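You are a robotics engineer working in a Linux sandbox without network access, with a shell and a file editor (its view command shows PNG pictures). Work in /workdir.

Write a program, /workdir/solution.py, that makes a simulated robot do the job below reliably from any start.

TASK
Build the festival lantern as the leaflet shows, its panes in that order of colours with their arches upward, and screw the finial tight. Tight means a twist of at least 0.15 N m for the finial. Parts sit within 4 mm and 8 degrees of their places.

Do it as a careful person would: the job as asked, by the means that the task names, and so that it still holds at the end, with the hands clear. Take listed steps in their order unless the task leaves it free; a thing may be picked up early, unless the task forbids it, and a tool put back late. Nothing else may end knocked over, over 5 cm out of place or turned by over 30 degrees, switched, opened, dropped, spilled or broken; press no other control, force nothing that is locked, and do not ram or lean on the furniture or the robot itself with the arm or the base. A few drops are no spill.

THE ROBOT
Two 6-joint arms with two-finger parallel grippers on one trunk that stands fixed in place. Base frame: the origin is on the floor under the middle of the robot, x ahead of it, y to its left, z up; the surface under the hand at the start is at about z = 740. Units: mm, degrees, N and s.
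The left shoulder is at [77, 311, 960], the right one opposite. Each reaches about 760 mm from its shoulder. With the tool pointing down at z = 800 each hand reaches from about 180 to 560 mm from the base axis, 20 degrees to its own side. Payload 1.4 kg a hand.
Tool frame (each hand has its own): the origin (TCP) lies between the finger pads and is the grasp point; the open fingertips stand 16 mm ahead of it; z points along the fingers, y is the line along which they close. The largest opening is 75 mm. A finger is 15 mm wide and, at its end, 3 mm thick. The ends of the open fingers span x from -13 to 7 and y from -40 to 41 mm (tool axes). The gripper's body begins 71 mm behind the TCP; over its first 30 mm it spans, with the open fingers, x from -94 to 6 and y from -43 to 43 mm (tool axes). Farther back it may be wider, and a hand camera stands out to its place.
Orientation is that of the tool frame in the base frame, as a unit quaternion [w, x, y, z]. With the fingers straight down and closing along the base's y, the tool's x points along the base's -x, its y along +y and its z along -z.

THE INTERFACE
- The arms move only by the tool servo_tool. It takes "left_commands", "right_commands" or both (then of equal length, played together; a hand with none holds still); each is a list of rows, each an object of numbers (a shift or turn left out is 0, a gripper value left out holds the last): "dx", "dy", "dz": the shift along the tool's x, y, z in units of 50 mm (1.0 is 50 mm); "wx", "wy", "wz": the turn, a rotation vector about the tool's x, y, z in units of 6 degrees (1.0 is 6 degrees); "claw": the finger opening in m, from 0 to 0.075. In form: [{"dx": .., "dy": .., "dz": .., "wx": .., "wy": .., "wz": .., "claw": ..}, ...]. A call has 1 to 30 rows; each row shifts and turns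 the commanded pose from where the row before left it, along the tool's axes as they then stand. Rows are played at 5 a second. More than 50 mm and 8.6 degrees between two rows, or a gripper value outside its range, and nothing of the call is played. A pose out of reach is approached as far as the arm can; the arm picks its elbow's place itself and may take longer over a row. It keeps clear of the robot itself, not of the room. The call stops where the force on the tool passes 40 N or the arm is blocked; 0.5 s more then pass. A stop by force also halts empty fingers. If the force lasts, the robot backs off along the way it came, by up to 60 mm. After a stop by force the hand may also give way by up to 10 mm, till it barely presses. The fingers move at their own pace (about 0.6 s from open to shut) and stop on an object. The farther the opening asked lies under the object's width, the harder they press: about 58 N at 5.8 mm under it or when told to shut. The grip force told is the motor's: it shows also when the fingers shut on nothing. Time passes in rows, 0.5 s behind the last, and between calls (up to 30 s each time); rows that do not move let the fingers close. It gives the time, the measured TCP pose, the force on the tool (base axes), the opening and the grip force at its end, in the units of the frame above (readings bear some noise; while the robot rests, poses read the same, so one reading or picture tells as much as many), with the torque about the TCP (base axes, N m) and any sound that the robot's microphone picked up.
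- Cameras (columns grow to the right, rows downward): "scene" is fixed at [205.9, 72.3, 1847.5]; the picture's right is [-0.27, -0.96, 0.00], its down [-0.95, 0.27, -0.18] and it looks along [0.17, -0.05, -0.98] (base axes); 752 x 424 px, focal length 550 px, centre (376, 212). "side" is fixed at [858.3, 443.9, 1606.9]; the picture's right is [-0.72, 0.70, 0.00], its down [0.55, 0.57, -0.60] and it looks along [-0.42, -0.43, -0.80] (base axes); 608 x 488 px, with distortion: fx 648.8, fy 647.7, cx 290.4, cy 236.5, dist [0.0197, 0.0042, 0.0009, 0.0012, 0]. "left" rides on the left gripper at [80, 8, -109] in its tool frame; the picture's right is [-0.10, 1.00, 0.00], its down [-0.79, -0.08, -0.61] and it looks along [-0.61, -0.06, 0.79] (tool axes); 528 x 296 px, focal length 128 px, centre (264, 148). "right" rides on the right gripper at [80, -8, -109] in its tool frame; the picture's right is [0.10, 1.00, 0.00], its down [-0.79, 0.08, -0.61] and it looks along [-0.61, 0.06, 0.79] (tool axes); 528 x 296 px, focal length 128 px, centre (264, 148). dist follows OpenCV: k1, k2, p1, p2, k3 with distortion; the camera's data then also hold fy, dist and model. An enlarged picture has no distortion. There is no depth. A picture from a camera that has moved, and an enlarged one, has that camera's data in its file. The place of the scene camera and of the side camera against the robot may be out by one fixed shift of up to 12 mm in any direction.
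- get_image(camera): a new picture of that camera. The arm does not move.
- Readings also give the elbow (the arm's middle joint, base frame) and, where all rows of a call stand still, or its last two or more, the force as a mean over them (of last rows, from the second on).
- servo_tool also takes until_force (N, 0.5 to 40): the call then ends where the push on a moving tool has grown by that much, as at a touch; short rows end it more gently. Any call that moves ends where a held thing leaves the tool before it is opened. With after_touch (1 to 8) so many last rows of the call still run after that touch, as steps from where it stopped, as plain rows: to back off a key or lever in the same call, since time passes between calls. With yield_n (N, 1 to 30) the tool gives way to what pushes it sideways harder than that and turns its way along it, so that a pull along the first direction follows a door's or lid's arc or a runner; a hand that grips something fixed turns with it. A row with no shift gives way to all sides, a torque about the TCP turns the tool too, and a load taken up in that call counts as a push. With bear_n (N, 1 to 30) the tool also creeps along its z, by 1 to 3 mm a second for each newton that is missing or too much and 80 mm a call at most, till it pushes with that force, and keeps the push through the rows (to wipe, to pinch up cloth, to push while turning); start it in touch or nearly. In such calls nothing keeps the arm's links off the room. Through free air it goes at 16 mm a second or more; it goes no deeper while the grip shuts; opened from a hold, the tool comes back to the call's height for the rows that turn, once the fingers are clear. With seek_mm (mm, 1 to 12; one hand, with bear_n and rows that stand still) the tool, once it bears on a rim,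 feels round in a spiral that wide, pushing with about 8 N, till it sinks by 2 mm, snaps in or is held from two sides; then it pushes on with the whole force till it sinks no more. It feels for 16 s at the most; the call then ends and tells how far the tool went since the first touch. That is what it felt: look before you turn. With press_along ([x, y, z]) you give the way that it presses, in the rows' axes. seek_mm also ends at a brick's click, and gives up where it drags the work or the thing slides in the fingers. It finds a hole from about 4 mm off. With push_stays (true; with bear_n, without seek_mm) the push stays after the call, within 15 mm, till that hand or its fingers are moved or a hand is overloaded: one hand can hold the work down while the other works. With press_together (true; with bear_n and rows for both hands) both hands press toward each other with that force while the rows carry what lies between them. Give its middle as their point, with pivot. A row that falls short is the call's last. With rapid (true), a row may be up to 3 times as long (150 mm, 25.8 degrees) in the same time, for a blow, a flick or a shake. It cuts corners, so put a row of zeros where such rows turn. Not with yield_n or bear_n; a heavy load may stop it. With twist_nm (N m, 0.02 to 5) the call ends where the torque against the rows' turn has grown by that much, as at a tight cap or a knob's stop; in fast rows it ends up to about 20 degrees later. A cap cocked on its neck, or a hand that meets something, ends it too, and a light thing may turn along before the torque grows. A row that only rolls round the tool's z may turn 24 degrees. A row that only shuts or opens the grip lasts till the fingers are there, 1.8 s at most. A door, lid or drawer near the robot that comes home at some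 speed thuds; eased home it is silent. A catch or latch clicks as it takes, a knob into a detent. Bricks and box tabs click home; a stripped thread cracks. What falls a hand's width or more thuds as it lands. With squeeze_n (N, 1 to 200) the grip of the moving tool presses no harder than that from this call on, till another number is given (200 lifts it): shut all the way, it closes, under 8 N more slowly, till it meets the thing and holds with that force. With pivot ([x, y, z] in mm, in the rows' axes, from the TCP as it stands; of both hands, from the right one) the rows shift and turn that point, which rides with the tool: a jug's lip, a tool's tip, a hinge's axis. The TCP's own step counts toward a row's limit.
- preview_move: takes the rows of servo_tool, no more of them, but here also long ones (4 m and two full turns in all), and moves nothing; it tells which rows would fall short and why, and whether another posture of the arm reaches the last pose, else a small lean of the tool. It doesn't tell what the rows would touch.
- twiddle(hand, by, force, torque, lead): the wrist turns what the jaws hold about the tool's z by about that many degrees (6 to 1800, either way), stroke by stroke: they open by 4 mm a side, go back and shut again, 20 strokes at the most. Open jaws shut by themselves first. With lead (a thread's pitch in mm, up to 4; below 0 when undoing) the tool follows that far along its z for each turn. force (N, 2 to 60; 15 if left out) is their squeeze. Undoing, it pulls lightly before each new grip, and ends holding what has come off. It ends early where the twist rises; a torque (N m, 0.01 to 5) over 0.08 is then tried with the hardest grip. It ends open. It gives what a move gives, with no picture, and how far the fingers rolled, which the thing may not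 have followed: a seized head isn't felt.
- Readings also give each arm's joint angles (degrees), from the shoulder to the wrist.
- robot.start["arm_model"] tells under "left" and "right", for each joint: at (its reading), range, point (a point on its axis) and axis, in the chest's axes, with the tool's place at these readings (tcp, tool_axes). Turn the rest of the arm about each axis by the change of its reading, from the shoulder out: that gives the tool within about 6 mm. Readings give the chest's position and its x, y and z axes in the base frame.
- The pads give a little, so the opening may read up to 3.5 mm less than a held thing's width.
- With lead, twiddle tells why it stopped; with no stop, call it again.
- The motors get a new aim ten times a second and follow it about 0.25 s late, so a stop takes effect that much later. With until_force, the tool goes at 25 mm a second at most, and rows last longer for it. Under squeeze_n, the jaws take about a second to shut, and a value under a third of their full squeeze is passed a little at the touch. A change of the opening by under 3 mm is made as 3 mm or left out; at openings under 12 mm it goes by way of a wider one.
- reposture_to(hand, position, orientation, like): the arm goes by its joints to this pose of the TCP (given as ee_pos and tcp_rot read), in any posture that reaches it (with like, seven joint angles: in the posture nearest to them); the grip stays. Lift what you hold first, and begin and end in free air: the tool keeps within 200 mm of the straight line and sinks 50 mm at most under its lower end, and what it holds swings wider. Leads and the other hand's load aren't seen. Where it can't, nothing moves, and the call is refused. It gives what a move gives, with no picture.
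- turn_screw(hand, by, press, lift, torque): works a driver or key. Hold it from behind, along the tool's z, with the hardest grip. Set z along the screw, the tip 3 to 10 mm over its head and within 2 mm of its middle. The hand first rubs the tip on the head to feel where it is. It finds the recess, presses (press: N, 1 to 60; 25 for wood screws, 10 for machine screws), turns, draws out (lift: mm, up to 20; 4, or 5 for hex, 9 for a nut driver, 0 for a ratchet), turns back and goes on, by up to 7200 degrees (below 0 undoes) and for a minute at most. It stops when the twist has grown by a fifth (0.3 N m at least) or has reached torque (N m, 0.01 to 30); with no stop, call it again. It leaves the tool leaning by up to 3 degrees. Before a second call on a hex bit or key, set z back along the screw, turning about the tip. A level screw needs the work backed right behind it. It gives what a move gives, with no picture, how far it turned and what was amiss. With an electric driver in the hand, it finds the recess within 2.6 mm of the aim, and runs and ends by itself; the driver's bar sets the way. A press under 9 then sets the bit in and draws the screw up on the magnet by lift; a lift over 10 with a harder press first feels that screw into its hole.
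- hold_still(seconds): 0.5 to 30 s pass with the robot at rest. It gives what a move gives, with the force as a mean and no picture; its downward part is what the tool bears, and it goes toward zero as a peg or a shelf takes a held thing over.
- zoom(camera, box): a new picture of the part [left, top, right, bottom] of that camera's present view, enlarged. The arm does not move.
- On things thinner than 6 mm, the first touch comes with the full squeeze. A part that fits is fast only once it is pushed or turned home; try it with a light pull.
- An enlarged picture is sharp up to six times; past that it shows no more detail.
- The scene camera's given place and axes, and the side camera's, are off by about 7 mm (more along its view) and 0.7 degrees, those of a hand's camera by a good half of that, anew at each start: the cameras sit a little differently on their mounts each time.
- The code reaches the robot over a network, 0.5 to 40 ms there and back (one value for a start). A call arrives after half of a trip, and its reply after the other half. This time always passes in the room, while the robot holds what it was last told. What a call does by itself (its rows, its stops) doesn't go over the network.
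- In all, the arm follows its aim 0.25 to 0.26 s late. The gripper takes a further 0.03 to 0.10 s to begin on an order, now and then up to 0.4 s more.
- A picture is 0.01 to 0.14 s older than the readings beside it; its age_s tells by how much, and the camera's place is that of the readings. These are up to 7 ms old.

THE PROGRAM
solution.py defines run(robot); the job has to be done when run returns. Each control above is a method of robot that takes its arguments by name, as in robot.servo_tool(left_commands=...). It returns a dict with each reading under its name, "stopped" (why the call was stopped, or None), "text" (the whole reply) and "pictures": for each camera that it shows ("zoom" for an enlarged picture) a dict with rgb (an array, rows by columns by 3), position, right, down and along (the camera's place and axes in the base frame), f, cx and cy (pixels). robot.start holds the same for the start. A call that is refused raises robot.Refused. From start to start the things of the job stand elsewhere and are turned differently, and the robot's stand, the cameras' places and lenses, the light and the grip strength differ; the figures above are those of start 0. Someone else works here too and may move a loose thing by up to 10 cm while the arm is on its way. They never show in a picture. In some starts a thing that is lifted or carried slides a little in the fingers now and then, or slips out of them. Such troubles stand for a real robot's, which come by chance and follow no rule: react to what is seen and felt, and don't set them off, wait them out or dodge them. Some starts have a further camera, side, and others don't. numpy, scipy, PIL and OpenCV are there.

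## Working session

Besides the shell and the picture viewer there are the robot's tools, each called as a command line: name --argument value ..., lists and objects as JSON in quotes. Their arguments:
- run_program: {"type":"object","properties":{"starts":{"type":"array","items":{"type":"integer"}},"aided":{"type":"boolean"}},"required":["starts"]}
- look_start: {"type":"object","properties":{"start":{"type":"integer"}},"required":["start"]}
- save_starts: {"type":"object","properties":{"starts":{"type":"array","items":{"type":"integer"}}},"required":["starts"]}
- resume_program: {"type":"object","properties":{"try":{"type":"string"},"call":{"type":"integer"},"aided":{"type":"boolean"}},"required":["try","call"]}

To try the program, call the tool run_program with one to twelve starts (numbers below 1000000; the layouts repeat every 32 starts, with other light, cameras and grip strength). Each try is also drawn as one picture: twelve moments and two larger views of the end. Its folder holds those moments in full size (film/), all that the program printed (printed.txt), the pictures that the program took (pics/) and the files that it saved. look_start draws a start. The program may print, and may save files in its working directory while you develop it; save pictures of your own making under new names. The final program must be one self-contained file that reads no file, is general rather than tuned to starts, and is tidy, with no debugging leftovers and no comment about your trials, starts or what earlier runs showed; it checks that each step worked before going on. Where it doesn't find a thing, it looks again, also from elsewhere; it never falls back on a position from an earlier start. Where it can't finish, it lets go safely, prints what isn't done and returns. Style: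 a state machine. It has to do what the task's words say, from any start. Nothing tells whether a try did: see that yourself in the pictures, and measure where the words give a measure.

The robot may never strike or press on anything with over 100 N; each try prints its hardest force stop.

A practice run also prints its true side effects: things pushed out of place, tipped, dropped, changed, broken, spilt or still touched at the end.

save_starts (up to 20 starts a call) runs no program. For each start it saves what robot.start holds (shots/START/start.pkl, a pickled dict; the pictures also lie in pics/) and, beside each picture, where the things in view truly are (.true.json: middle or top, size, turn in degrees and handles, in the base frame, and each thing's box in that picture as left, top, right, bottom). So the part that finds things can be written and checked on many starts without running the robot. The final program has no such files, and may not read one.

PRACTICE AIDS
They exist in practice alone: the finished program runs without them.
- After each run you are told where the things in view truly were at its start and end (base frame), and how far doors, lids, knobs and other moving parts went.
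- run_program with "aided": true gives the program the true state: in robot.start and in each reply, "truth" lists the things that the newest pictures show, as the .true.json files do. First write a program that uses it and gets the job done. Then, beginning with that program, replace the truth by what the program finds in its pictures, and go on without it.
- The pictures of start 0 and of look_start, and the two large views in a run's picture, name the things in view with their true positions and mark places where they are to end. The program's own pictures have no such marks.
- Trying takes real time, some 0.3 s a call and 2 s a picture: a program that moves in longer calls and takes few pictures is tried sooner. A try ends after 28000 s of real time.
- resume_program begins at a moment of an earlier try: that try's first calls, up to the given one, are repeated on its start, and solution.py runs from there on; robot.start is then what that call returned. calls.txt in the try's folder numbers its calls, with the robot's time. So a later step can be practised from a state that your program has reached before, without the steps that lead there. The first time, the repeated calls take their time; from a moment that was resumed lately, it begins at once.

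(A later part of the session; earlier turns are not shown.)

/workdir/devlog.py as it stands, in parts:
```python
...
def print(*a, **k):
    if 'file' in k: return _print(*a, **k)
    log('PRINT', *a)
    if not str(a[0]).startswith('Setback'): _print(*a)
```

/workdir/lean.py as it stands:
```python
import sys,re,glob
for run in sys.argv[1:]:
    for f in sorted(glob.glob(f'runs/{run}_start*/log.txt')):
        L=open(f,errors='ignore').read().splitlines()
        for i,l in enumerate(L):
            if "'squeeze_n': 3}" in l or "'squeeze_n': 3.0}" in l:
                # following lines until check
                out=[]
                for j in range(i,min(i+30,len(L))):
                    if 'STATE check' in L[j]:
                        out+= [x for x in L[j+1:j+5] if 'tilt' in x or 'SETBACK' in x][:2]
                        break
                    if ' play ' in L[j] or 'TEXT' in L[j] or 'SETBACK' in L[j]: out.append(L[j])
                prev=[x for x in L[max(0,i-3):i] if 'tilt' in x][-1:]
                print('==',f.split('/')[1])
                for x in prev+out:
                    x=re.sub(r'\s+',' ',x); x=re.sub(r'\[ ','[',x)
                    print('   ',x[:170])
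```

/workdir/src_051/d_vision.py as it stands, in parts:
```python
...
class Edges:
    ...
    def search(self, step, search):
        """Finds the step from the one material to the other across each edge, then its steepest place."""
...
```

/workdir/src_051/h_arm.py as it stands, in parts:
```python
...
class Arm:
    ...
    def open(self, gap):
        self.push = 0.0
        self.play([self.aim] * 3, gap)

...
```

```bash
cd /workdir && cat src/h_arm.py && cat src/e_kit.py
```

```text
# ---------------------------------------------------------------------------- cameras and arms

class Setback(Exception):
    """A step has not worked out."""


class Eye:
    """One of the robot's cameras."""

    def __init__(self, robot, name):
        picture = robot.start['pictures'][name]
        axes = squared(np.c_[picture['right'], picture['down'], picture['along']])
        self.robot, self.name, self.body = robot, name, Body(name, T=pose(picture['position'], axes))
        self.balances = []
        self.wide = self.view(picture)

    def view(self, picture, wide=True):
        balance = mat_colour(picture['rgb']) if wide else None
        if balance is not None:
            self.balances.append(balance)
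        return View(picture, self.body, np.median(self.balances, 0) if self.balances else USUAL_MAT)

    def look(self):
        self.wide = self.view(self.robot.get_image(camera=self.name)['pictures'][self.name])
        return self.wide

    def zoom(self, point, radius):
        """An enlarged view of what lies within a radius of a point."""
        size = self.wide.size
        far = max(carry(inverse(self.body.world), point)[2], 30.0)
        half = size * np.clip(radius * self.wide.f / far / size[1], 1 / 12, 0.49)
        middle = np.clip(self.wide.project(point) + 0.5, half, size - half)
        reply = self.robot.zoom(camera=self.name, box=[float(each) for each in np.r_[middle - half, middle + half]])
        return self.view(reply['pictures']['zoom'], wide=False)


def match_fingertips(view, hand):
    """Moves a hand's camera till the fingertips fit its view, against the table or the mat. Tells whether they do."""
    camera, tips = view.camera, Body('fingertips', hand.solids[2::3], parent=hand)
    given, outcomes = camera.T, [(0.6, camera.T)]
    for material in ('backdrop', 'mat'):
        camera.T = given
        scene = [hand, Body('backdrop', [Hull(box((-900, -900, 100), (900, 900, 110)), material)], parent=hand)]
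        match = Match([view], scene, {camera: [3.5, 3.5, 3.5, 0.35, 0.35, 0.35]}, [36, 24, 16, 10, 6, 4], [tips], 3.0)
        outcomes.append((match.support()[1], camera.T))
    camera.T = max(outcomes, key=lambda outcome: outcome[0])[1]
    return camera.T is not given


class Arm:
    """An arm: where its hand truly is, and how to send it somewhere.

    The readings miss some faults: offsets of the joints, their sag under weight, play in the wrist, and the
    true places of the arm's foot and of its fingers. Each look through the hand's camera tells more about them.
    """

    FAULTS = np.r_[0.4, 0.45, 0.1, 2.2, 1.5, 1.6, 0.05, 0.05, 0.35, 0.9, 0.35, 0.05,
                   16, 12, 16, 0.4, 1.0, 0.7, 0.5, 0.5, 0.5, 0.2, 0.2, 0.2]
    DRIFT = np.r_[0.05, 0.03, 0.03, 0.08, 0.08, 0.08, np.zeros(6), 0.25, 0.25, 0.25, np.zeros(9)]
    PLAY = 11   # the fault that is the first joint's play
    FRICTION = np.r_[0.03, 0.12, 0.06, 0.10, 0.10, 0.10]     # how far each motor trails its aim
    SOFTNESS = np.r_[0.17, 0.17, 0.12, 4.2, 4.2, 6.0]        # and how much farther for each N m
    ROW = ('dx', 'dy', 'dz', 'wx', 'wy', 'wz')

    def __init__(self, robot, side):
        start = robot.start
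        self.robot, self.side, self.outward = robot, side, 1 if side == 'left' else -1
        chest = pose(start['chest position'], squared(np.transpose(start['chest axes'])))
        self.linkage = Linkage(start['arm_model'][side], chest)
        self.tool, self.load, self.ready = Body('hand', T=self.reading_in(start)), None, False
        self.eye = Eye(robot, side)
        self.eye.body.attach(self.tool)
        self.eye.body.solids = CAMERA_SOLIDS
        self.board, self.faults, self.spread = np.eye(4), np.zeros(len(self.FAULTS)), np.diag(self.FAULTS ** 2)
        self.faults[self.PLAY] = 0.12
        self.sense, self.sag = np.zeros(6), np.zeros(6)     # which way each joint last went; how far it rests off its aim
        self.push, self.rub = 0.0, 4.0      # how hard the fingers are to press downward; the force that friction feigns
        self.note(start)
        self.aim = self.read

    def find_fingertips(self):
        """Finds where the hand's camera sits, from the fingertips in its picture. Tells whether they show well."""
        self.eye.look()
        view = self.eye.zoom(carry(self.tool.T, [-10, 0, 0]), 42)
        self.ready = match_fingertips(view, self.tool)
        return self.ready

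    # where the hand is

    def reading_in(self, reply):
        return pose(reply[self.side + '_ee_pos'], Rotation.from_quat(np.roll(reply[self.side + '_tcp_rot'], -1)).as_matrix())

    def note(self, reply):
        self.read, self.stopped = self.reading_in(reply), reply.get('stopped')
        if f'{self.side} hand out of reach' in reply.get('text', ''):
            self.stopped = self.stopped or 'out of reach'
        self.gap = reply[self.side + '_finger_gap']
        self.force, self.torque = np.array(reply[self.side + '_ft_force']), np.array(reply[self.side + '_torque'])
        self.tool.solids = hand_solids(round(self.gap))
        self.locate()

    def locate(self):
        root = pose(self.linkage.root)
        self.foot = inverse(self.board) @ root @ from_step(self.faults[12:18]) @ inverse(root)
        self.fingers = from_step(self.faults[18:])
        self.joints = self.linkage.solve(self.read, clip=True)
        self.joints = self.joints + self.give(self.joints) @ self.faults[:12]
        self.tool.T = self.pose_at(self.joints)

    def levers(self, joints):
        """The levers on each joint of weights at the upper arm, the forearm, the wrist, the gripper and the pads."""
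        T, points, axes = self.linkage.chain(joints)
        middles = np.r_[(points[1:3] + points[2:4]) / 2, points[4:5], carry(T, [[-44, 0, -100], PADS[:3, 3]])]
        levers = (np.cross(UP, middles - points[:, None]) * axes[:, None]).sum(-1)
        return levers * (np.arange(6)[:, None] <= [1, 2, 3, 5, 5])

    def give(self, joints):
        """How far the joints stand from their readings for one unit of each of their faults."""
        load = self.levers(joints) @ [1.0, 1.0, 0.6, 0.9, -self.push / 9.81] / 100
        return np.c_[np.eye(6), np.diag(load)[:, 1:5], np.diag(np.tanh(10 * load))[:, 3], -np.diag(self.sense)[:, 0]]

    def lead(self, joints, push):
        """How far the motors' aims must lie beyond these joint angles for the fingers to press downward so hard."""
        return self.SOFTNESS * self.levers(joints)[:, -1] * push / 1000

    def twist_about(self, point):
        """The torque on the hand about the upright through a point."""
        return self.torque[2] + np.cross(self.tool.T[:3, 3] - point, self.force)[2] / 1000

    def pose_at(self, joints):
        return self.foot @ self.linkage.chain(joints)[0] @ self.fingers

    def joints_for(self, T):
        return self.linkage.solve(inverse(self.foot) @ T @ inverse(self.fingers))

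    def margin(self, joints):
        return self.linkage.margin(joints - self.faults[:6])

    def bones(self, joints):
        """The tool's pose at these joint angles, and points along the middle of the forearm and the wrist."""
        T, points, _ = self.linkage.chain(joints)
        T = self.foot @ T @ self.fingers
        elbow, wrist, hinge = carry(self.foot, points[2:5])
        crossing = carry(T, self.linkage.crossing)
        return T, np.r_[np.linspace(elbow, wrist, 8)[3:], np.linspace(wrist, crossing, 3)[1:],
                        np.linspace(crossing, crossing + 75 * unit(hinge - crossing), 3)[1:]]

    def distance(self, way, other):
        """How near to the other arm this one comes along a way, from middle to middle."""
        def points(arm, joints):
            T, links = arm.bones(joints)
            return np.r_[links, carry(T, [(0, 0, 0), (-70, 0, -80), (-20, 0, -80), (-45, 0, -160), (80, 0, -120)])]

        theirs = points(other, other.joints)
        return min(np.linalg.norm(points(self, joints)[:, None] - theirs, axis=2).min() for joints in way)

    def reading_for(self, joints):
        """What the joints read when they stand at these angles."""
        nearly = joints - self.give(joints) @ self.faults[:12]
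        return joints - self.give(nearly) @ self.faults[:12]

    def effects(self):
        """How the hand's pose, in its own frame, depends on the faults."""
        T, points, axes = self.linkage.chain(self.joints)
        points, axes = np.r_[points, [self.linkage.root] * 3], np.r_[axes, np.eye(3)]
        turns = np.c_[np.radians(np.cross(axes, T[:3, 3] - points)) @ T[:3, :3], axes @ T[:3, :3]].T
        return np.c_[turns[:, :6] @ self.give(self.joints), np.r_[T[:3, :3].T, np.zeros((3, 3))], turns[:, 6:], np.eye(6)]

    def doubt(self, wobble=1.0):
        """The covariance of the hand's pose before a look."""
        self.spread = self.spread + np.diag((wobble * self.DRIFT) ** 2)
        return self.effects() @ self.spread @ self.effects().T

    def learn(self, seen, doubt):
        """Takes in the pose of the hand that a look has shown, and its covariance."""
        effects = self.effects()
        before = effects @ self.spread @ effects.T
        gain = self.spread @ effects.T @ np.linalg.inv(before)
        for _ in range(2):
            self.locate()
            self.faults = self.faults + gain @ to_step(inverse(self.tool.T) @ seen)
        self.spread = self.spread - gain @ (before - doubt) @ gain.T
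        self.locate()

    # moving it

    def play(self, readings, claw=None, **options):
        """Aims the tool at one pose after another, a row each if it is near. Tells whether all rows were played."""
        aims = [self.aim]
        for goal in readings:
            start, (far, angle) = aims[-1], apart(aims[-1], goal)
            count = math.ceil(max(far / 48, angle / 8.3, 0.1))
            aims += [between(start, goal, (k + 1) / count) for k in range(count)]
        steps = [to_step(inverse(a) @ b) / [50, 50, 50, 6, 6, 6] for a, b in zip(aims, aims[1:])]
        rows = [dict(zip(self.ROW, map(float, step))) for step in steps]
        if claw is not None:
            rows[max(len(rows) - 6, 0)]['claw'] = float(np.clip(claw, 0, 75)) / 1000
        for first in range(0, len(rows), 30):
            self.note(self.robot.servo_tool(**{self.side + '_commands': rows[first:first + 30]}, **options))
            if self.stopped:
                self.resume()
                return False
            self.aim = aims[min(first + 30, len(rows))]
        return True

    def resume(self):
        """Takes up the aim anew after a stop, once the hand has come to rest."""
        stopped = self.stopped
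        self.note(self.robot.servo_tool(**{self.side + '_commands': [dict.fromkeys(self.ROW, 0.0)] * 3}))
        self.aim, self.push, self.stopped = self.read, 0.0, stopped

    def aims_for(self, way, push):
        """The aims that take the joints along a way, with a lead for their friction, their play and the push."""
        aims = []
        for before, joints, self.push in zip([self.joints] + way, way, np.linspace(self.push, push, len(way) + 1)[1:]):
            self.sense = np.clip(self.sense + (joints - before) / 0.08, -1, 1)
            self.sag = self.sag * math.exp(-np.abs(joints - before).max() / 60)
            lead = self.sense * self.FRICTION + self.sag + self.lead(joints, self.push)
            aims.append(self.linkage.chain(self.reading_for(joints) + lead)[0])
        return aims

    def follow(self, way, claw=None, free=True, push=0.0):
        """Moves by these joint angles, ending with this push; free tells that nothing is touched on the way."""
        start, aims = self.aim, self.aims_for(way, push)
        self.play(aims + aims[-1:] * (3 if push else 1), claw)
        trouble = self.stopped
        if norm(self.force) > (12 + 2 * self.rub if free else push + 25) or 'force' in (trouble or ''):
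            trouble = trouble or 'it has touched something'
            reached = int(np.argmin([apart(aim, self.read)[0] for aim in aims]))
            self.play(([start] + aims)[reached::-1][:5] + [([start] + aims)[max(reached - 4, 0)]])
        if trouble:
            raise Setback(f'the {self.side} arm was stopped: {trouble}')
        if free and apart(self.aim, self.read)[0] > 9:  # farther than a free hand trails: the robot has moved the aim
            self.aim, self.sag = pose(self.read[:3, 3], self.aim[:3, :3]), np.zeros(6)
        elif free:
            trail = self.linkage.solve(self.aim, True) - self.linkage.solve(self.read, True)
            sag = 0.4 * self.sag + 0.6 * (trail - self.sense * self.FRICTION)
            self.sag = sag / max(1.0, np.abs(sag).max() / 3)
            self.rub += 0.2 * (norm(self.force) - self.rub)

    def line(self, end, pace):
        """Joint angles along the straight line to a pose, as far as the arm reaches; and by how much it falls short."""
        far, angle = apart(self.tool.T, end)
        length = max(far, 4.5 * angle, 0.01)
        count = math.ceil(length / pace)
        way = self.joints_for(np.array([between(self.tool.T, end, (k + 1) / count) for k in range(count)]))
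        way = way[np.minimum.accumulate(self.margin(way)) >= min(0, self.margin(self.joints) - 2)]
        return list(way), length * (1 - len(way) / count)

    def glide(self, T, pace=8.0, free=True, push=0.0, slack=5.0):
        """Moves straight to a pose. At the edge of the arm's reach it may fall short by the slack."""
        way, shortfall = self.line(T, pace)
        if shortfall > slack:
            raise Setback(f'the {self.side} arm cannot reach there')
        self.follow(way or [self.joints], free=free, push=push)

    def withdraw(self, shift):
        """Takes the open hand away by a shift, or by as much of it as the arm can."""
        self.glide(shifted(self.tool.T, shift), slack=np.inf)

    def grips(self, width, excess=1.2):
        """Whether the fingers are shut on something of this width, or wider by an excess."""
        return max(0.8, width - 4.5) < self.gap < width + excess

    def open(self, gap):
        self.push = 0.0
        self.play([self.aim] * 3, gap)

    def shut(self, squeeze):
        self.play([self.aim] * 6, 0, squeeze_n=squeeze)

# ---------------------------------------------------------------------------- the kit and the hands

TABLE_Z, TABLE_LOW, TABLE_HIGH = -9.0, (-230.0, -750.0), (420.0, 480.0)
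LEAFLET = np.array([(0, -211, 0), (0, 211, 0), (130, 211, 268), (130, -211, 268)], float)   # about the middle of its foot
MAT_LOW, MAT_HIGH = np.array([-200.0, -410.0]), np.array([120.0, 410.0])
FLOOR_Z, RIM_Z = 16.0, 28.0     # the top of the lantern's base, and of its sockets and rails
SOCKET_RADIUS = 66.0
SLOT_RADIUS = SOCKET_RADIUS * math.cos(math.pi / 6)
PILLAR_STANDS = [pose((x, y, 0)) for x in (-100, -25, 50) for y in (145, 200)]
PANE_STANDS = [pose((x, y, 0)) for x in (-100, -25, 50) for y in (272, 352)]
PANE_COLOURS = ('green', 'blue', 'pink')    # as on the leaflet: from the back round to the left, twice


def rail(T, profile, material, faces=()):
    """A bar along y beside a pane's foot, with this profile of (x, z)."""
    return Hull(carry(T, [(x, y, z) for x, z in profile for y in (-22.6, 22.6)]), material, faces)


def fixtures():
    """The table, the board, the lantern's base and the stands."""
    tops = [(UP, 'wood')] + [(polar(1, angle, 0.85), 'wood') for angle in range(0, 360, 60)]
    base = [Hull(hexagon(76.2, 0) + hexagon(76.2, 14.1) + hexagon(74.6, FLOOR_Z), 'wood side', tops),
            Lathe([(26.4, FLOOR_Z, 'brass side'), (26.4, 20.4, 'brass'), (23.8, 20.4, 'brass side'), (23.8, FLOOR_Z, '')])]
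    for angle in range(0, 360, 60):
        base.append(Lathe([(8.5, FLOOR_Z, 'brass side'), (8.5, RIM_Z, 'brass'), (5.8, RIM_Z, 'brass'),
                           (4.8, RIM_Z - 1, 'brass side'), (4.8, FLOOR_Z, '')], polar(SOCKET_RADIUS, angle + 30)))
        for side in (0, 180):
            T = spun(angle + side, polar(SLOT_RADIUS, angle))
            profile = [(2.25, FLOOR_Z), (5.65, FLOOR_Z), (5.65, RIM_Z), (3.65, RIM_Z), (2.25, RIM_Z - 1.4)]
            base.append(rail(T, profile, 'brass side', [(UP, 'brass'), (T[:3, :3] @ [-1, 0, 1], 'brass')]))
    stands = [Lathe([(9.45, 0, 'stand'), (9.45, 11.8, 'stand'), (5, 11.8, 'stand'), (5, 0, '')], T[:3, 3])
              for T in PILLAR_STANDS]
    stands += [rail(T @ spun(side), [(2.4, 0), (5.3, 0), (5.3, 11), (2.4, 11)], 'stand')
               for T in PANE_STANDS for side in (0, 180)]
    return [Body('table', [Hull(box((*TABLE_LOW, -40), (*TABLE_HIGH, TABLE_Z)), 'table')]),
            Body('board', [Hull(box((*MAT_LOW, TABLE_Z), (*MAT_HIGH, 0)), 'board', [(UP, 'mat')])]),
            Body('base', base), Body('stands', stands)]


def pane_solids(colour):
    arch = [(18, 15.5), (18, 60), (15, 69), (0, 79.5)]
    window = [(x, side * y, z) for x in (-2.05, 2.05) for side in (-1, 1) for y, z in arch]
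    return [Hull(box((-2, -23.5, 0), (2, 23.5, 86)), colour, [((1, 0, 0), 'frame'), ((-1, 0, 0), 'frame')]),
            Hull(window, colour)]


SOLIDS = {
    'holder': [Lathe([(0, 0, 'gilt'), (22.5, 0, 'outer gilt'), (23, 0.5, 'outer gilt'), (23, 15.2, 'gilt'), (22.4, 15.8, 'gilt'),
                      (20.4, 15.8, 'gilt'), (19.5, 14.9, 'inner gilt'), (19.5, 8.3, 'gilt'), (0, 8.3, '')])],
    'candle': [Lathe([(0, 0, 'wax'), (19, 0, 'wax'), (19, 29.8, 'wax'), (18.1, 30.7, 'wax'), (1.5, 30.7, 'flame'),
                      (4.5, 38.5, 'flame'), (3.6, 45, 'flame'), (0, 52, '')])],
    'pillar': [Lathe([(0, 0, 'gilt'), (3.4, 0, 'gilt'), (4.5, 2.5, 'gilt'), (4.5, 12, 'wood side'), (7.2, 12, 'wood side'),
                      (7.2, 14.5, 'frame'), (7.2, 19, 'wood side'), (7.2, 83, 'frame'), (7.2, 87.5, 'wood side'),
                      (7.2, 90, 'wood side'), (3.9, 90, 'gilt'), (3.9, 100, 'gilt'), (0.8, 106, 'gilt'), (0, 106, '')])],
    'ring': [Hull(hexagon(71, 0) + hexagon(71, 12), 'wood side', [(UP, 'wood'), (-UP, 'wood')],
                  [(0, 0, 45.8)] + [(*polar(SOCKET_RADIUS, 30 + 60 * k)[:2], 4.5) for k in range(6)])],
    'dome': [Lathe([(0, 0, 'gilt'), (44, 0, 'gilt'), (44, 7.2, 'gilt'), (52, 7.2, 'gilt'), (52, 10, 'gilt'), (47.6, 10, 'red')]
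                   + [(47.6 * math.cos(a), 16 + 36.8 * math.sin(a), 'red') for a in np.linspace(0.02, 1.25, 8)]
                   + [(11.2, 51.9, 'gilt'), (11.2, 54.6, 'gilt'), (8.8, 54.6, 'gilt'), (8.8, 68, 'gilt'),
                      (2.9, 68, 'gilt'), (2.9, 88, 'gilt'), (1.5, 90, 'gilt'), (0, 90, '')])],
    'bead': [Lathe([(3.5, 1.2, 'bead'), (4.8, 0, 'bead'), (9.1, 0, 'bead'), (12.6, 3, 'bead'), (12.6, 11.3, 'bead'),
                    (9.1, 14.3, 'bead'), (4.8, 14.3, 'bead'), (3.5, 13.1, 'finger'), (3.5, 1.2, '')])],
    'finial': [Lathe([(0, 12, 'bore'), (3.3, 12, 'bore'), (3.3, 0, 'gilt'), (10, 0, 'gilt'), (12.75, 2.2, 'gilt'),
                      (12.75, 14, 'gilt'), (6, 20.3, 'gilt'), (0.9, 34, 'gilt'), (0, 34, '')])],
    **{colour: pane_solids(colour) for colour in PANE_COLOURS},
}

PADS = pose((0.8, 0, 12))   # where the fingers take things, in the tool's frame
FINGER = ((16, -5, 6.7, 2.7), (-11.8, -26.1, 7.4, 7.1), (-44.5, -62, 7, 21.2), (-60, -94, 7, 27))  # z, x, x, thickness


@functools.cache
def hand_solids(gap):
    """The fingers at this opening, the gripper's body and the wrist, in the tool's frame."""
    solids = [Hull(box((-94, -45, -101), (7, 45, -60)), 'finger'), Hull(box((-80, -36, -200), (-10, 36, -101)), 'finger')]
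    for side in (1, -1):
        rings = [[(x, side * (gap / 2 + y), z) for x in (low, high) for y in (0, thick)] for z, low, high, thick in FINGER]
        solids += [Hull(a + b, 'finger') for a, b in zip(rings, rings[1:])]
    return solids


CAMERA_SOLIDS = [Hull(box((-12, -12, -27), (12, 12, -3)), 'finger'),     # its case and its stalk, in its own frame
                 Hull(np.r_[box((-6, -10, -21), (6, -10, -9)), box((-6, -85, 20), (6, -85, 32))], 'finger')]
```

```bash
cd /workdir && python3 lean.py 044 045 048 049 051 > v/lean.txt; grep -c "==" v/lean.txt; python3 - <<'EOF'
import re
T=open('/workdir/v/lean.txt').read().split('== ')[1:]
seen=set()
for t in T:
    L=t.strip().split('\n')
    name=L[0]
    op=[i for i,l in enumerate(L) if 'claw 18' in l]
    if not op: continue
    i=op[0]
    key=(name,L[i][:12])
    if key in seen: continue
    seen.add(key)
    pre=[l for l in L[:i] if ' play ' in l][-1]
    first=L[1]
    tilt=re.search(r'tilt (\d+)',first)
    col=first.split()[2]
    thud='THUD' if any('TEXT' in l for l in L) else ''
    sb='SB' if any('SETBACK' in l or 'DOUBT' in l for l in L) else ''
    print(name,col,tilt and tilt.group(1),re.sub(r'play . n\d+ claw None ','',pre.strip()),thud,sb)
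EOF
```

```text
70
044_start11 pink 10 [93 115.2] tcp [20.63 -50.09 111.71] err [0.45 2.13 1.56] 0.70 F [-2.1 2.2 -0.5] M [0.06 0.02 -0.02] gap 4.5  
044_start11 green 7 [136 159.2] tcp [54.33 7.18 105.93] err [-3.36 0.09 1.61] 0.55 F [-2.4 0.5 2.2] M [0.03 0.08 -0.04] gap 3.8  
044_start3 green 18 [76 109.5] tcp [52.15 5.15 103.91] err [-5.73 -1.99 -1.09] 1.68 F [-2.7 0.2 0.3] M [0.01 0.15 0.05] gap 6.6  
044_start3 pink 17 [142 169.4] tcp [23.26 -45.97 104.99] err [-1.82 4.7 -0.8 ] 1.58 F [0.3 0. 1.8] M [0.14 0.12 0.01] gap 6.3  
044_start35 green 18 [81 113.2] tcp [51.87 5.33 104.41] err [-4.86 -2.45 0.75] 1.44 F [-0.6 -0.6 2.9] M [0.02 0.14 0. ] gap 6.4  
044_start35 pink 18 [152 176.5] tcp [21.81 -47.43 103.82] err [-2.02 2.59 1.26] 1.31 F [0.3 0.7 3.5] M [0.1 0.11 -0.04] gap 6.7  
044_start6 green 10 [105 121.7] tcp [54.18 1.52 107.28] err [-1.18 -2.69 3.44] 0.96 F [1.1 -0.3 1. ] M [0.01 0.1 -0.02] gap 4.8  
044_start6 pink 14 [157 178.1] tcp [25. -45.85 105.35] err [-0.52 3.91 1.96] 1.00 F [-1.9 1.5 1.2] M [0.1 0.04 -0.06] gap 5.7  
045_start100 green 10 [1013 1131.4] tcp [54.02 -3.6 102.82] err [-5.45 -0.25 2.66] 1.26 F [-2.9 1.5 2.9] M [-0.01 0.12 0.01] gap 4.3 g5.6  SB
045_start101 pink 14 [540 559.7] tcp [22.39 -49.56 107.39] err [-4.82 0.07 1.9 ] 1.55 F [-0.8 0.1 6.8] M [0.07 0.06 0.03] gap 6.2 g6.3  
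045_start102 pink 14 [558 574.8] tcp [25.32 -48.08 108.27] err [-1.1 0.45 4.07] 0.52 F [-1.6 1.4 2.9] M [0.1 0.06 0. ] gap 5.7 g6.7  
045_start102 green 18 [612 629.6] tcp [53.56 3.47 106.78] err [-5.53 -2.68 1.9 ] 0.89 F [-3.4 -0.9 1.2] M [0. 0.1 0.05] gap 6.5 g5.7  
045_start103 green 18 [596 637.4] tcp [53.43 -4.37 103.19] err [-3.65 -2.85 2.83] 2.02 F [-2.3 0.6 2.3] M [-0.04 0.15 0.02] gap 6.4 g7.7  
045_start104 green 10 [604 686.3] tcp [53.12 -3.09 106.33] err [-5.93 -1.22 4.05] 1.14 F [-3.2 0.8 1.4] M [0. 0.09 0.01] gap 4.3 g7.0  
045_start107 green 19 [1055 993.2] tcp [45.5 5.17 67.59] err [-10.04 -5.12 -8.8 ] 2.30 F [-0.1 -1.5 0.3] M [-0.05 0.03 0.08] gap 4.1 g4.6 THUD SB
045_start97 pink 10 [462 521.3] tcp [24.05 -47.21 104.82] err [-3.09 5.17 2.01] 0.94 F [-1.7 2.5 0.9] M [0.15 0.03 0. ] gap 4.3 g7.3  
045_start98 green 18 [686 695.0] tcp [53.69 -4.81 107.8 ] err [-4.04 0.16 2.94] 0.96 F [-3. 1. 2.2] M [-0.05 0.07 -0.02] gap 7.6 g6.2  
048_start109 pink 13 [481 497.4] tcp [24.76 -46.32 105.78] err [-2.3 4.95 1.61] 0.94 F [-2. 1.4 4.5] M [0.09 0. 0.03] gap 5.5 g6.7  
048_start110 green 18 [597 605.1] tcp [52.92 -3.76 103.8 ] err [-5.09 -2.62 2.34] 1.62 F [-3.1 0.6 0.8] M [-0.05 0.12 0.01] gap 6.6 g5.1  
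048_start112 pink 14 [569 572.6] tcp [21.84 -50.36 108.68] err [-3.92 2.81 3.83] 1.12 F [0. 0.8 5.3] M [0.12 0. -0.02] gap 6.2 g5.8  
048_start113 pink 18 [606 543.4] tcp [23.46 -45.24 103.84] err [-1.54 4.42 2. ] 0.87 F [-2.3 1.8 2.3] M [0.11 0.04 -0.05] gap 7.0 g6.4  
048_start113 green 14 [675 603.9] tcp [53.66 -3.33 104.57] err [-4.35 -1.3 1.58] 1.37 F [-3. 1.5 3.2] M [0. 0.11 -0.04] gap 5.6 g6.3  
048_start114 pink 10 [517 538.7] tcp [24.66 -46.28 105.21] err [-3.05 4.81 2. ] 1.16 F [-2. 1.9 1.2] M [0.11 0. 0.01] gap 4.6 g5.8  
048_start115 pink 18 [552 509.9] tcp [24.31 -46.42 106.88] err [-2.75 3.66 2.75] 1.37 F [0.4 0.8 4.4] M [0.13 0.06 -0.04] gap 6.6 g6.8  
048_start115 green 18 [594 556.2] tcp [51.61 3.16 105.11] err [-5.83 -0.13 1.14] 1.14 F [-2.8 -0.4 0.9] M [-0.04 0.1 0.03] gap 6.3 g6.3  
048_start116 pink 10 [481 509.3] tcp [24.44 -47.5 104.84] err [-2.82 4.38 1.42] 1.28 F [-2. 2.6 3.1] M [0.14 0.03 0. ] gap 4.6 g7.1  
048_start117 green 18 [562 587.9] tcp [50.95 -3.32 107.64] err [-4.81 -1.45 1.17] 1.23 F [0.2 0.4 2.4] M [0.03 0.14 0. ] gap 5.9 g7.4  
048_start118 pink 18 [560 573.4] tcp [28.96 -43.29 103.51] err [-2.19 3.92 0.58] 1.09 F [-2.6 3. 1.5] M [0.14 0.06 0.03] gap 6.6 g6.6  
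048_start118 green 14 [606 623.2] tcp [53.13 -1.9 105.31] err [-5.5 -2.4 1.89] 1.12 F [-0.5 -0.3 1.8] M [0.03 0.17 -0.02] gap 5.5 g6.5  
048_start119 pink 10 [480 479.7] tcp [24.26 -47.36 107.03] err [-3.16 3.15 1.65] 1.34 F [-2. 1.5 1.6] M [0.05 0.02 -0.01] gap 4.1 g6.5  
049_start129 pink 10 [535 518.2] tcp [24.12 -47.43 109.14] err [-2.6 2.63 1.73] 0.74 F [-0.9 2.1 1.7] M [0.08 0.02 0.01] gap 4.2 g7.4  
049_start131 green 18 [494 470.9] tcp [51.45 -3.62 105.32] err [-5.22 -1.66 1.7 ] 1.13 F [-3.7 0.5 2.6] M [0. 0.1 0.02] gap 6.1 g6.9  
049_start131 pink 14 [583 550.4] tcp [28.85 -44.43 105.54] err [-0.9 2.51 2.14] 1.04 F [-2.6 2.3 2. ] M [0.08 0. 0.04] gap 5.5 g6.8  
049_start132 green 6 [607 603.8] tcp [55.13 -2.41 104.72] err [-3.07 -0.63 2.22] 0.89 F [-1.7 0. 2.3] M [-0.02 0.11 -0.04] gap 4.0 g6.5  
049_start133 pink 14 [511 514.2] tcp [21.36 -47.48 105.8 ] err [-6.84 3.27 2.85] 1.47 F [-2.9 1.6 4.7] M [0.11 0.04 -0.05] gap 6.0 g6.9  
049_start134 pink 14 [516 502.9] tcp [25.75 -50.69 107.75] err [-2.28 -1.52 4.88] 0.54 F [0.3 -0.2 4.5] M [0.07 0.12 0. ] gap 5.8 g7.1  
049_start134 green 18 [566 553.8] tcp [52.08 2.51 105.68] err [-6.22 -0.87 3.41] 0.38 F [-3.5 0.6 2.3] M [-0.03 0.09 0.04] gap 6.8 g6.5  
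049_start134 green 17 [1395 1400.9] tcp [52.83 0.07 104.46] err [-3.48 -1.3 2.33] 0.79 F [-1.2 -1.5 4.2] M [0.03 0.13 0.02] gap 6.9 g7.5  
049_start135 green 18 [630 596.3] tcp [52.72 -2.95 104.67] err [-5.16 -3.36 3.52] 1.55 F [-2.2 -0.2 1.7] M [-0.06 0.17 0.02] gap 6.1 g6.5  
049_start136 green 10 [569 562.6] tcp [53.15 -3.66 104.63] err [-5.66 -0.53 2.49] 1.26 F [-1.5 0.8 1.5] M [0.01 0.12 0.06] gap 4.3 g7.6  
049_start143 green 18 [977 870.4] tcp [51.69 2.09 104.14] err [-4.72 0.39 2.5 ] 1.17 F [-0.7 -0.1 2.6] M [0.02 0.17 -0.01] gap 6.6 g6.7  
051_start162 green 18 [623 647.5] tcp [53.97 -2.59 106.05] err [-4.62 -0.88 3.12] 1.11 F [-1.2 1.7 4.9] M [0.03 0.14 -0.03] gap 7.7 g5.9 THUD SB
051_start163 green 18 [712 608.7] tcp [52.38 -2.42 104.7 ] err [-5.09 -1.35 0.74] 1.52 F [-3.1 0.8 2.2] M [0.04 0.11 -0.04] gap 6.2 g6.8  
051_start163 pink 13 [789 681.7] tcp [29.77 -43.81 103.63] err [-1.19 3.15 1.1 ] 1.24 F [-0.1 -0.2 4.6] M [0.12 0.05 0. ] gap 5.5 g7.3  
051_start164 green 6 [624 616.6] tcp [56.36 -2.16 108.6 ] err [-1.75 1.59 1.05] 0.58 F [-1.1 1. 4. ] M [0. 0.07 -0.01] gap 4.0 g6.9  
051_start166 pink 14 [554 522.9] tcp [26.69 -50.2 108.03] err [0.41 -0.6 3.41] 0.34 F [-0.8 0.2 2.9] M [0.07 0.07 0.02] gap 5.8 g6.4  
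051_start166 green 18 [600 570.1] tcp [52.93 2.28 104.49] err [-3.44 -1.52 0.4 ] 0.81 F [-3.1 0.6 3.1] M [0. 0.15 0.01] gap 7.0 g6.4  
051_start171 pink 18 [544 511.4] tcp [24.33 -46.32 106.36] err [-0.57 3.81 1.38] 0.96 F [-2.5 1.8 1.6] M [0.1 0.02 -0.05] gap 6.3 g6.3  
051_start171 green 18 [594 562.5] tcp [51.55 5.02 105.72] err [-4.11 -0.07 1.17] 1.33 F [-3. 0.4 2.1] M [-0.02 0.09 -0.01] gap 6.3 g6.3  SB
051_start172 green 18 [529 490.4] tcp [54.56 -5.03 104.5 ] err [-4.44 -1.36 -0.35] 1.32 F [-2.9 0.8 2.3] M [-0.01 0.12 0.01] gap 6.6 g6.5  
051_start172 pink 14 [606 564.4] tcp [30.03 -43.78 103.21] err [-0.53 5.02 -0.13] 1.26 F [-0.5 -0.2 4. ] M [0.13 0.04 -0.03] gap 5.9 g6.3  
051_start174 green 17 [579 584.7] tcp [52.25 -5.13 104.84] err [-6.86 -3.49 2.89] 1.40 F [-2.7 2.1 1.5] M [-0.02 0.11 0.04] gap 6.2 g7.3  
051_start177 pink 18 [513 484.1] tcp [24.32 -45.28 103.82] err [-1.51 3.38 1.42] 0.68 F [-2. 1.6 2.3] M [0.1 0.04 0. ] gap 7.0 g5.3  
051_start177 green 14 [563 536.5] tcp [52.48 -1.52 103.92] err [-5.88 -0.74 1.69] 1.27 F [-3.2 0.6 0.2] M [0. 0.15 0.01] gap 5.4 g7.0  
051_start181 green 18 [627 606.3] tcp [52.52 -3.22 103.22] err [-6.04 -3.58 4.43] 1.92 F [-3.4 0.5 1.3] M [-0.04 0.12 0.01] gap 6.2 g7.4  
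051_start182 pink 18 [674 619.8] tcp [27.95 -43.9 103.59] err [-0.6 4.38 0.34] 1.10 F [-2.5 2.4 0.9] M [0.12 0.01 0.01] gap 7.0 g5.4  
051_start182 green 14 [758 688.3] tcp [54.89 -3.65 105.57] err [-4.77 -2.01 1.88] 1.37 F [-4.3 1. 1.1] M [-0.06 0.12 -0.02] gap 5.5 g6.9  
```

```bash
cd /workdir && cat devlog.py | head -150; cat src/i_room.py; cat rel2.py | head -50
```

```text
# ---- development logging
import time as _time, pickle as _pickle, traceback as _tb, os as _os
import builtins as _bi; _print = _bi.print
np.set_printoptions(precision=2, suppress=True, linewidth=220)
_T0 = _time.time(); _LOG = open('log.txt', 'w'); _N = [0, 0.0, 0]; _TRUTH = [None]; _JOB = [None]; _OBS = []; _GF = [{}]; _BUDGET = [2400]
def log(*a):
    print(f'[{_N[0]:4d} {_N[1]:6.1f}]', *a, file=_LOG, flush=True)
class _Robot:
    def __init__(s, r): s.r = r; s.start = r.start; s.Refused = r.Refused
    def __getattr__(s, n):
        def f(**k):
            r = getattr(s.r, n)(**k); _N[0] += 1; _N[1] = r.get('time_s', _N[1])
            if r.get('truth'): _TRUTH[0] = r['truth']
            _GF[0] = {x: r.get(x + '_gripper_force') for x in ('left', 'right')}
            if r.get('stopped'): log('   STOPPED', r['stopped'])
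            t = r.get('text', '')
            if 'out of reach' in t: log('   OUTOFREACH', [l[:200] for l in t.split('\n') if 'out of reach' in l])
            for l in t.split('\n'):
                if any(w in l.lower() for w in ('sound', 'click', 'thud', 'crack', 'heard', 'micro')): log('   TEXT', l[:200])
            if n == 'servo_tool' and set(k) - {'left_commands', 'right_commands', 'squeeze_n'} or n in ('twiddle',): log('   REPLY', [l[:200] for l in t.split('\n') if not l.startswith(('left_', 'right_', 'chest', 'time_s'))])
            return r
        return f
def _overlay(view, scene, match):
    im = view.rgb[:, :, ::-1].copy()
    for e in match.edges:
        if e.view is view:
            for p, w, m in zip(view.project(carry(e.body.world, e.local)), e.weight, e.misses()):
                q = np.round(p).astype(int)
                if 0 <= q[0] < im.shape[1] and 0 <= q[1] < im.shape[0]: im[q[1], q[0]] = (0, 255, 0) if w > .3 and abs(m) < 1.5 else (0, 0, 255)
    return im
def _pdesc(p):
    T = p.world; s = f'{p.name} {T[:3, 3]} ax{np.degrees(T[:2, 2])}'
    if p.parent: s += f' inhand {to_step(p.T @ _JOB[0].take.grip.T)}' if False else ''
    t = _TRUTH[0]
    if t and _JOB[0].O is not None:
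        t = t['things'] if isinstance(t, dict) else t
        c = carry(T, (p.skin.min(0) + p.skin.max(0)) / 2); k = 'pane' if p.name in PANE_COLOURS else p.name
        t = [x for x in t if k in x['name'].split()[-1]]
        if t:
            x = min(t, key=lambda x: norm(x['centre'] - _JOB[0].O - c)); s += f' | est-true {c - (x["centre"] - _JOB[0].O)} tilt {x["tilt"]}'
    return s
_observe = Job.observe
def _obs(self, arm, focus, radius, parts=None, *a, **k):
    T0 = arm.tool.T.copy(); P0 = {p: p.T.copy() for p in parts or {}}; t = _time.process_time()
    views, m = _observe(self, arm, focus, radius, parts, *a, **k); _N[2] += 1
    log(f' obs{_N[2]} {arm.side[0]} tcp {arm.tool.T[:3, 3]} d {to_step(inverse(T0) @ arm.tool.T)} sup {m.support()[0]:.0f}/{m.support()[1]:.2f} {_time.process_time() - t:.1f}s')
    for p in P0: log(f'      {_pdesc(p)} moved {to_step(inverse(P0[p]) @ p.T)} sup {m.support(p)[0]:.0f}/{m.support(p)[1]:.2f}')
    cv2.imwrite(f'o{_N[2]:03d}.jpg', np.hstack([_overlay(v, None, m) for v in views]), [1, 90, cv2.IMWRITE_JPEG_SAMPLING_FACTOR, cv2.IMWRITE_JPEG_SAMPLING_FACTOR_444])
    _OBS.append(dict(n=_N[2], call=_N[0], side=arm.side, tool=arm.tool.T, read=arm.read, gap=arm.gap, mount=arm.eye.body.T, bal=views[0].balance, free=[self.room.parts.index(p) for p in P0 if p in self.room.parts],
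                     parts=[(p.name, p.world, p.steady, p.parent is not None) for p in self.room.parts], cams=[(v.f, v.centre) for v in views], camT=[v.camera.world for v in views], bals=[v.balance for v in views], base=self.room.base.T, leaf=self.room.leaflet.T, truth=_TRUTH[0]))
    return views, m
Job.observe = _obs
_play = Arm.play
def _pl(self, readings, claw=None, **o):
    r = _play(self, readings, claw, **o); e = self.foot[:3, :3] @ (self.read[:3, 3] - readings[-1][:3, 3])
    log(f'   play {self.side[0]} n{len(readings)} claw {claw} {o or ""} tcp {self.tool.T[:3, 3]} err {e} {apart(self.read, readings[-1])[1]:.2f} F {self.force} M {self.torque} gap {self.gap} g{_GF[0].get(self.side)}')
    return r
Arm.play = _pl
def _sdesc(s):
    if s is None: return 'None'
    T = s.tool; q = s.arm.joints_for(T); return f'{s.arm.side[0]} at {s.seat[:3, 3].round()} tilt{angle_between(T[:3, 2], -UP):.0f} w{s.grip.width} c{s.cost:.1f} q{q.round()}'
_wr = Job.watch_roof
def _wroof(self):
    r = _wr(self); t = _TRUTH[0]; a = self.arm; s = ''
    if t:
        t = t['things'] if isinstance(t, dict) else t; d = {x['name'].split()[-1]: x for x in t}
        s = ' '.join(f"{k[0]} {(np.array(d[k]['centre']) - self.O)[:2]} y{d[k]['yaw']:.0f}" for k in ('dome', 'ring') if k in d)
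    fz, mz = a.force[2], a.twist_about(self.part.world[:3, 3])
    log(f'ROOF a{self.angle:.0f} h{self.part.T[2, 3]:.1f} sway {self.sway()[:2].round(1)} tw {self.twist():.1f} push {a.push:.0f} Fz {fz:.1f} Mz {mz:.2f} raw {a.torque[2]:.2f} trim {self.trim[:2].round(1)} hand{to_step(inverse(spun(self.angle, self.part.world[:3, 3]) @ self.hold) @ a.tool.T).round(0)}', s)
    return r
Job.watch_roof = _wroof
def _outline(view, part, scene):
    im = view.rgb[:, :, ::-1].copy(); loc, d = view.outline(part, 4); P = carry(part.world, loc); px = view.project(P); i = np.flatnonzero(view.inside(px))
    if len(i):
        al = unit(view.project(P[i] + .01 * d[i] @ part.world[:3, :3].T) - px[i]); n = al[:, ::-1] * [1, -1]
        dep = view.cast([part], np.r_[px[i] - .004 * n, px[i] + .004 * n])[0]
        for p in px[i][np.abs(dep.reshape(2, -1).min(0) - np.linalg.norm(P[i] - view.camera.world[:3, 3], axis=1)) < 1.2]: im[int(p[1] + .5), int(p[0] + .5)] = (0, 255, 0)
    return im
def _finder(name):
    f = globals()[name]
    def g(views, part, others, *a, **k):
        t = _time.process_time(); T0 = part.world; r = f(views, part, others, *a, **k)
        log('  FIND', name, r, _pdesc(part), f'z{part.world[2, 2]:.2f} perched {part.perched} moved {norm(carry(part.world - T0, part.middle)):.1f}', f'{_time.process_time() - t:.0f}s')
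        _OBS.append(dict(n=-1, find=name, call=_N[0], side='', ok=r, T0=T0, T=part.world, name=part.name, camT=[v.camera.world for v in views], cams=[(v.f, v.centre) for v in views], bals=[v.balance for v in views], truth=_TRUTH[0],
                         base=_JOB[0].room.base.T, leaf=_JOB[0].room.leaflet.T, parts=[(p.name, p.world) for p in _JOB[0].room.parts if p is not part]))
        vs = sorted(views, key=lambda v: np.abs(v.project(part.centre) / v.size - .5).max())[:2]
        if vs and len({v.rgb.shape for v in vs}) == 1: cv2.imwrite(f'f{_N[0]:04d}_{name[5:]}_{part.name}.jpg', np.hstack([_outline(v, part, others) for v in vs]), [1, 90, cv2.IMWRITE_JPEG_SAMPLING_FACTOR, cv2.IMWRITE_JPEG_SAMPLING_FACTOR_444])
        return r
    globals()[name] = g
for _n in ('find_part', 'find_near', 'find_in_hand'): _finder(_n)
_ts = Job.take_stock
def _tsl(self, view):
    n = len(self.doubtful); _ts(self, view)
    if len(self.doubtful) > n: log('  DOUBTFUL', [_pdesc(p) for p in self.doubtful[n:]])
Job.take_stock = _tsl
import io as _io, zlib as _zlib, base64 as _b64
View.__getstate__ = lambda s: {k: v for k, v in s.__dict__.items() if k not in ('rgb', 'smooth')}
def _vcopy(s):
    v = object.__new__(View); v.__dict__.update(s.__dict__); return v
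View.__copy__ = _vcopy
Part.__getstate__ = lambda s: {k: v for k, v in s.__dict__.items() if k not in ('skin', 'solids')}
def _pset(s, d): Part.__init__(s, d['name']); s.__dict__.update(d)
Part.__setstate__ = _pset
class _P(_pickle.Pickler):
    def persistent_id(s, o):
        if isinstance(o, _Robot): return 'ROBOT'
        if isinstance(o, type) and globals().get(o.__name__) is o: return o.__name__
def _save(job, f, name):
    b = _io.BytesIO(); _P(b).dump((job, name, _N[:])); open(f, 'wb').write(_zlib.compress(b.getvalue()))
def _load(data, robot):
    u = type('U', (_pickle.Unpickler,), dict(persistent_load=lambda s, p: robot if p == 'ROBOT' else globals()[p]))(_io.BytesIO(_zlib.decompress(data)))
    return u.load()
def _wrap(name):
    f = getattr(Job, name)
    def g(self, *a):
        log('STATE', name, self.step.name if self.step else '', f'sb{self.setbacks}', f'rt{_time.time() - _T0:.0f}')
        if name in ('choose', 'thread', 'reach', 'tighten', 'recover', 'fit', 'fetch', 'examine', 'nudge', 'search') and self.steps: _save(self, f'ck{_N[0]:04d}_{name}.pkl', name)
        try: r = f(self, *a)
        except Setback as e: log('SETBACK', name, e); raise
        except Exception as e: log('SETBACK CRASH', _tb.format_exc()); raise Setback('crash')
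        if _N[0] > _BUDGET[0] and name not in ('give_up', 'finish'): log('BUDGET'); return State.END
        if name == 'survey': log(self.arms[0].board[:3, 3], [(p.name, p.T[:3, 3].round().tolist()) for p in self.room.parts[6:]])
        if name == 'plan' and r in (State.FETCH, State.CARRY): log('   take', _sdesc(self.take), '| put', _sdesc(self.put))
        return r
    setattr(Job, name, g)
for _n in [s.name.lower() for s in State]:
    if hasattr(Job, _n): _wrap(_n)
def run(robot):
    if '_CK' in globals() and robot.start.get('time_s', 0) > 1:
        job, name, n = _load(_b64.b64decode(_CK), _Robot(robot)); _JOB[0] = job; _N[:] = n; first = State[name.upper()]
        for a in job.arms:
            st = a.stopped; a.note(robot.start) if a.side + '_ee_pos' in robot.start else None
            if apart(a.aim, a.read)[0] > 12: a.aim = a.read; job.witness = None; log('DIVERGED', a.side)
    else:
        job = _JOB[0] = Job(_Robot(robot)); job.O = None; t = robot.start.get('truth'); first = State.SURVEY
        if t:
            t = t['things'] if isinstance(t, dict) else t
            p = np.array([x['centre'] for x in t if 'pillar' in x['name']]); job.O = np.array([p[:, 0].min() + 100, p[:, 1].max() - 200, 749])
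    try: experiment(job) if 'experiment' in globals() else job.run(first)
    except Exception: log(_tb.format_exc()); print(_tb.format_exc()[-300:])
    log('END cpu', _time.process_time()); _pickle.dump(_OBS, open('obs.pkl', 'wb'))
def print(*a, **k):
    if 'file' in k: return _print(*a, **k)
    log('PRINT', *a)
    if not str(a[0]).startswith('Setback'): _print(*a)


# ---------------------------------------------------------------------------- what is in the way

class Bulk:
    """The room that a hand takes up at one opening, with what it holds, in the tool's frame."""

    def __init__(self, hulls):
        self.skin = np.concatenate([hull.skin(7.0) for hull in hulls])
        self.low, self.high = self.skin.min(0), self.skin.max(0)
        self.hulls = hulls

    @staticmethod
    @functools.cache
    def of_hand(gap):
        camera = box((70, -25, -140), (108, 25, -102))
        stalk = Hull(np.r_[camera, box((-20, -20, -150), (-10, 20, -105))], 'finger')
        heel = Hull(box((-98, -27 - gap / 2, -70), (-66, 27 + gap / 2, -50)), 'finger')
        return Bulk(hand_solids(gap) + [stalk, heel])

    @staticmethod
    def of_load(part):
        low, high = part.skin.min(0), part.skin.max(0)
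        if part.name in PANE_COLOURS:
            corners = box(low, high)
        else:
            corners = [polar(1.035 * high[1], angle, z) for angle in range(0, 360, 30) for z in (low[2], high[2])]
        return Bulk([Hull(carry(part.T, corners), 'other')])

    def distance(self, points, limit):
        points = points[((points > self.low - limit) & (points < self.high + limit)).all(1)]
        return min([limit] + [distance_to(hull, points) for hull in self.hulls])


def distance_to(hull, points):
    return (hull.planes[:, :3] @ points.T + hull.planes[:, 3:]).max(0).min(initial=np.inf)


class Room:
    """The things round the robot, as far as they are known."""

    FAR = 25.0

    def __init__(self, board, leaflet):
        self.fixtures, self.parts = fixtures(), []
        self.mishaps = []   # poses of a hand in which something has gone wrong
        _, mat, self.base, stands = self.fixtures
        self.fittings, self.stands = (np.concatenate([solid.skin(3.0) for solid in solids])
                                      for solids in (self.base.solids[1:], stands.solids))
        table = box((-400, -1000, -60), (600, 1000, TABLE_Z))
        self.leaflet = Body('leaflet', [Hull(np.r_[LEAFLET, LEAFLET * [0, 1, 0] + [150, 0, 0]], 'other')], leaflet)
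        leaflet = carry(leaflet, (self.leaflet.solids[0].corners - [75, 0, 0]) * [1.12, 1.02, 1.1] + [75, 0, 0])
        chest = carry(inverse(board), box((-100, -450, 600), (163, 450, 853)))
        self.floors = [Hull(table, 'table'), mat.solids[0]]
        shoulders = [carry(inverse(board), [polar(67, angle, z) + [60, y, 0] for angle in range(0, 360, 30) for z in (600, 1000)])
                     for y in (-300, 300)]
        self.walls = [Hull(corners, 'other') for corners in [leaflet, chest] + shoulders]

    def scene(self, *without):
        return self.fixtures + [self.leaflet] + [part for part in self.parts if part not in without]

    def mishaps_near(self, tools):
        """How often something has gone wrong with a hand in about this pose, or in each of many."""
        return sum((np.abs(tools[..., :3, 3] - T[:3, 3]).max(-1) < 45) & ((tools[..., :3, :3] * T[:3, :3]).sum((-2, -1)) > 2.93)
                   for T in self.mishaps)

    def obstacles(self, *without):
        parts = [part for part in self.parts if part not in without and (part.parent is None or part.rides_on(self.base))]
        return np.concatenate([self.stands, carry(self.base.T, self.fittings)] + [carry(part.world, part.berth) for part in parts])

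    def clearance(self, arm, joints, bulks, obstacles):
        """How far a hand, its load and its wrist are from the ground, and from all other things."""
        T, links = arm.bones(joints)
        skin = carry(T, np.concatenate([bulk.skin for bulk in bulks]))
        obstacles = obstacles[np.abs(obstacles - T[:3, 3]).max(1) < 330]
        local = carry(inverse(T), obstacles)
        high = obstacles[obstacles[:, 2] > links[:, 2].min() - 70][::3]
        around = [bulk.distance(local, self.FAR) for bulk in bulks]
        around += [min(distance_to(wall, skin) - 4, distance_to(wall, links) - 42) for wall in self.walls]
        around.append(np.linalg.norm(high[:, None] - links, axis=2).min(initial=np.inf) - 42)
        below = [distance_to(floor, skin) for floor in self.floors]
        below.append(distance_to(self.base.solids[0], carry(inverse(self.base.T), skin)))
        return min(self.FAR, *below), min(around)
import sys,re,glob,pickle,numpy as np
np.set_printoptions(precision=1,suppress=True,linewidth=220)
def vec(s): return np.array([float(x) for x in s.split()])
rows=[]
for run in sys.argv[1:]:
  for d in sorted(glob.glob(f'/workdir/runs/{run}_*')):
    try: O={o['n']:o for o in pickle.load(open(d+'/obs.pkl','rb')) if o['n']>0}
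    except Exception as e: continue
    L=open(d+'/log.txt').read().split('\n'); st=None; last=None; n=0; nobs=0
    for i,l in enumerate(L):
        if 'STATE ' in l: st=l.split('STATE ')[1].split(); nobs=0
        m=re.search(r' obs(\d+) ',l)
        if m: n=int(m[1]); nobs+=1
        if 'pillar [' in l and ' moved ' in l: part=l
        m=re.search(r'play (\w) n\d+ claw (\S+) .*tcp \[(.*?)\] err \[(.*?)\].* F \[(.*?)\] M \[(.*?)\] gap (\S+) g(\S+)',l)
        if m:
            if st and st[0]=='release' and m[2]!='None' and st[1]=='pillar' and nobs:
                o=O[n]; R=o['tool'][:3,:3]; p=vec(re.search(r'pillar \[(.*?)\]',part)[1]); ax=vec(re.search(r'ax\[(.*?)\]',part)[1])
                jump=(vec(m[4])-vec(last[4]))
                j=next(k for k in range(i,len(L)) if 'STATE check' in L[k]); k=next(k for k in range(j+1,len(L)) if 'STATE ' in L[k] or k==len(L)-1)
                blk='\n'.join(L[i-1:k+1]); bad='SETBACK' in blk or 'DOUBTFUL' in blk or 'thud' in blk
                t=o['truth']; t=(t['things'] if isinstance(t,dict) else t) if t else []
                tl=re.search(r'tilt (\d+)',part)
                rows.append(dict(id=d[-12:]+' '+l[1:5],side=m[1],p=p,ax=ax,tilt=np.degrees(np.arccos(-R[2,2])),yz=R[2,1],h=o['tool'][2,3]-p[2],jump=jump,jt=jump@R,F=vec(last[5]),Ft=vec(last[5])@R,bad=bad,g=float(last[8]),gap=float(last[7]),tt=int(tl[1]) if tl else -1,nobs=nobs,rel=(p+[0,0,74]-o['tool'][:3,3])@R))
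            last=m
pickle.dump(rows,open('/tmp/rel.pkl','wb'))
print(len(rows),sum(r['bad'] for r in rows))
for r in rows:
    if r['bad']: print(r['id'],r['side'],r['p'].round(),'ax',r['ax'],'tt',r['tt'],f"tilt{r['tilt']:.0f} h{r['h']:.0f} jump",r['jump'],'tool',r['jt'],'F',r['F'],r['g'],r['gap'],r['nobs'],r['rel'])
for k in ('jump','jt','F','ax','rel'):
    a=np.array([r[k] for r in rows if r['p'][2]>10]); print(k,np.percentile(a,[2,10,50,90,98],axis=0).T.round(1).tolist())
print(sum(r['side']=='r' for r in rows), sum(r['p'][2]<10 for r in rows), np.bincount([r['tt']+1 for r in rows]))
```

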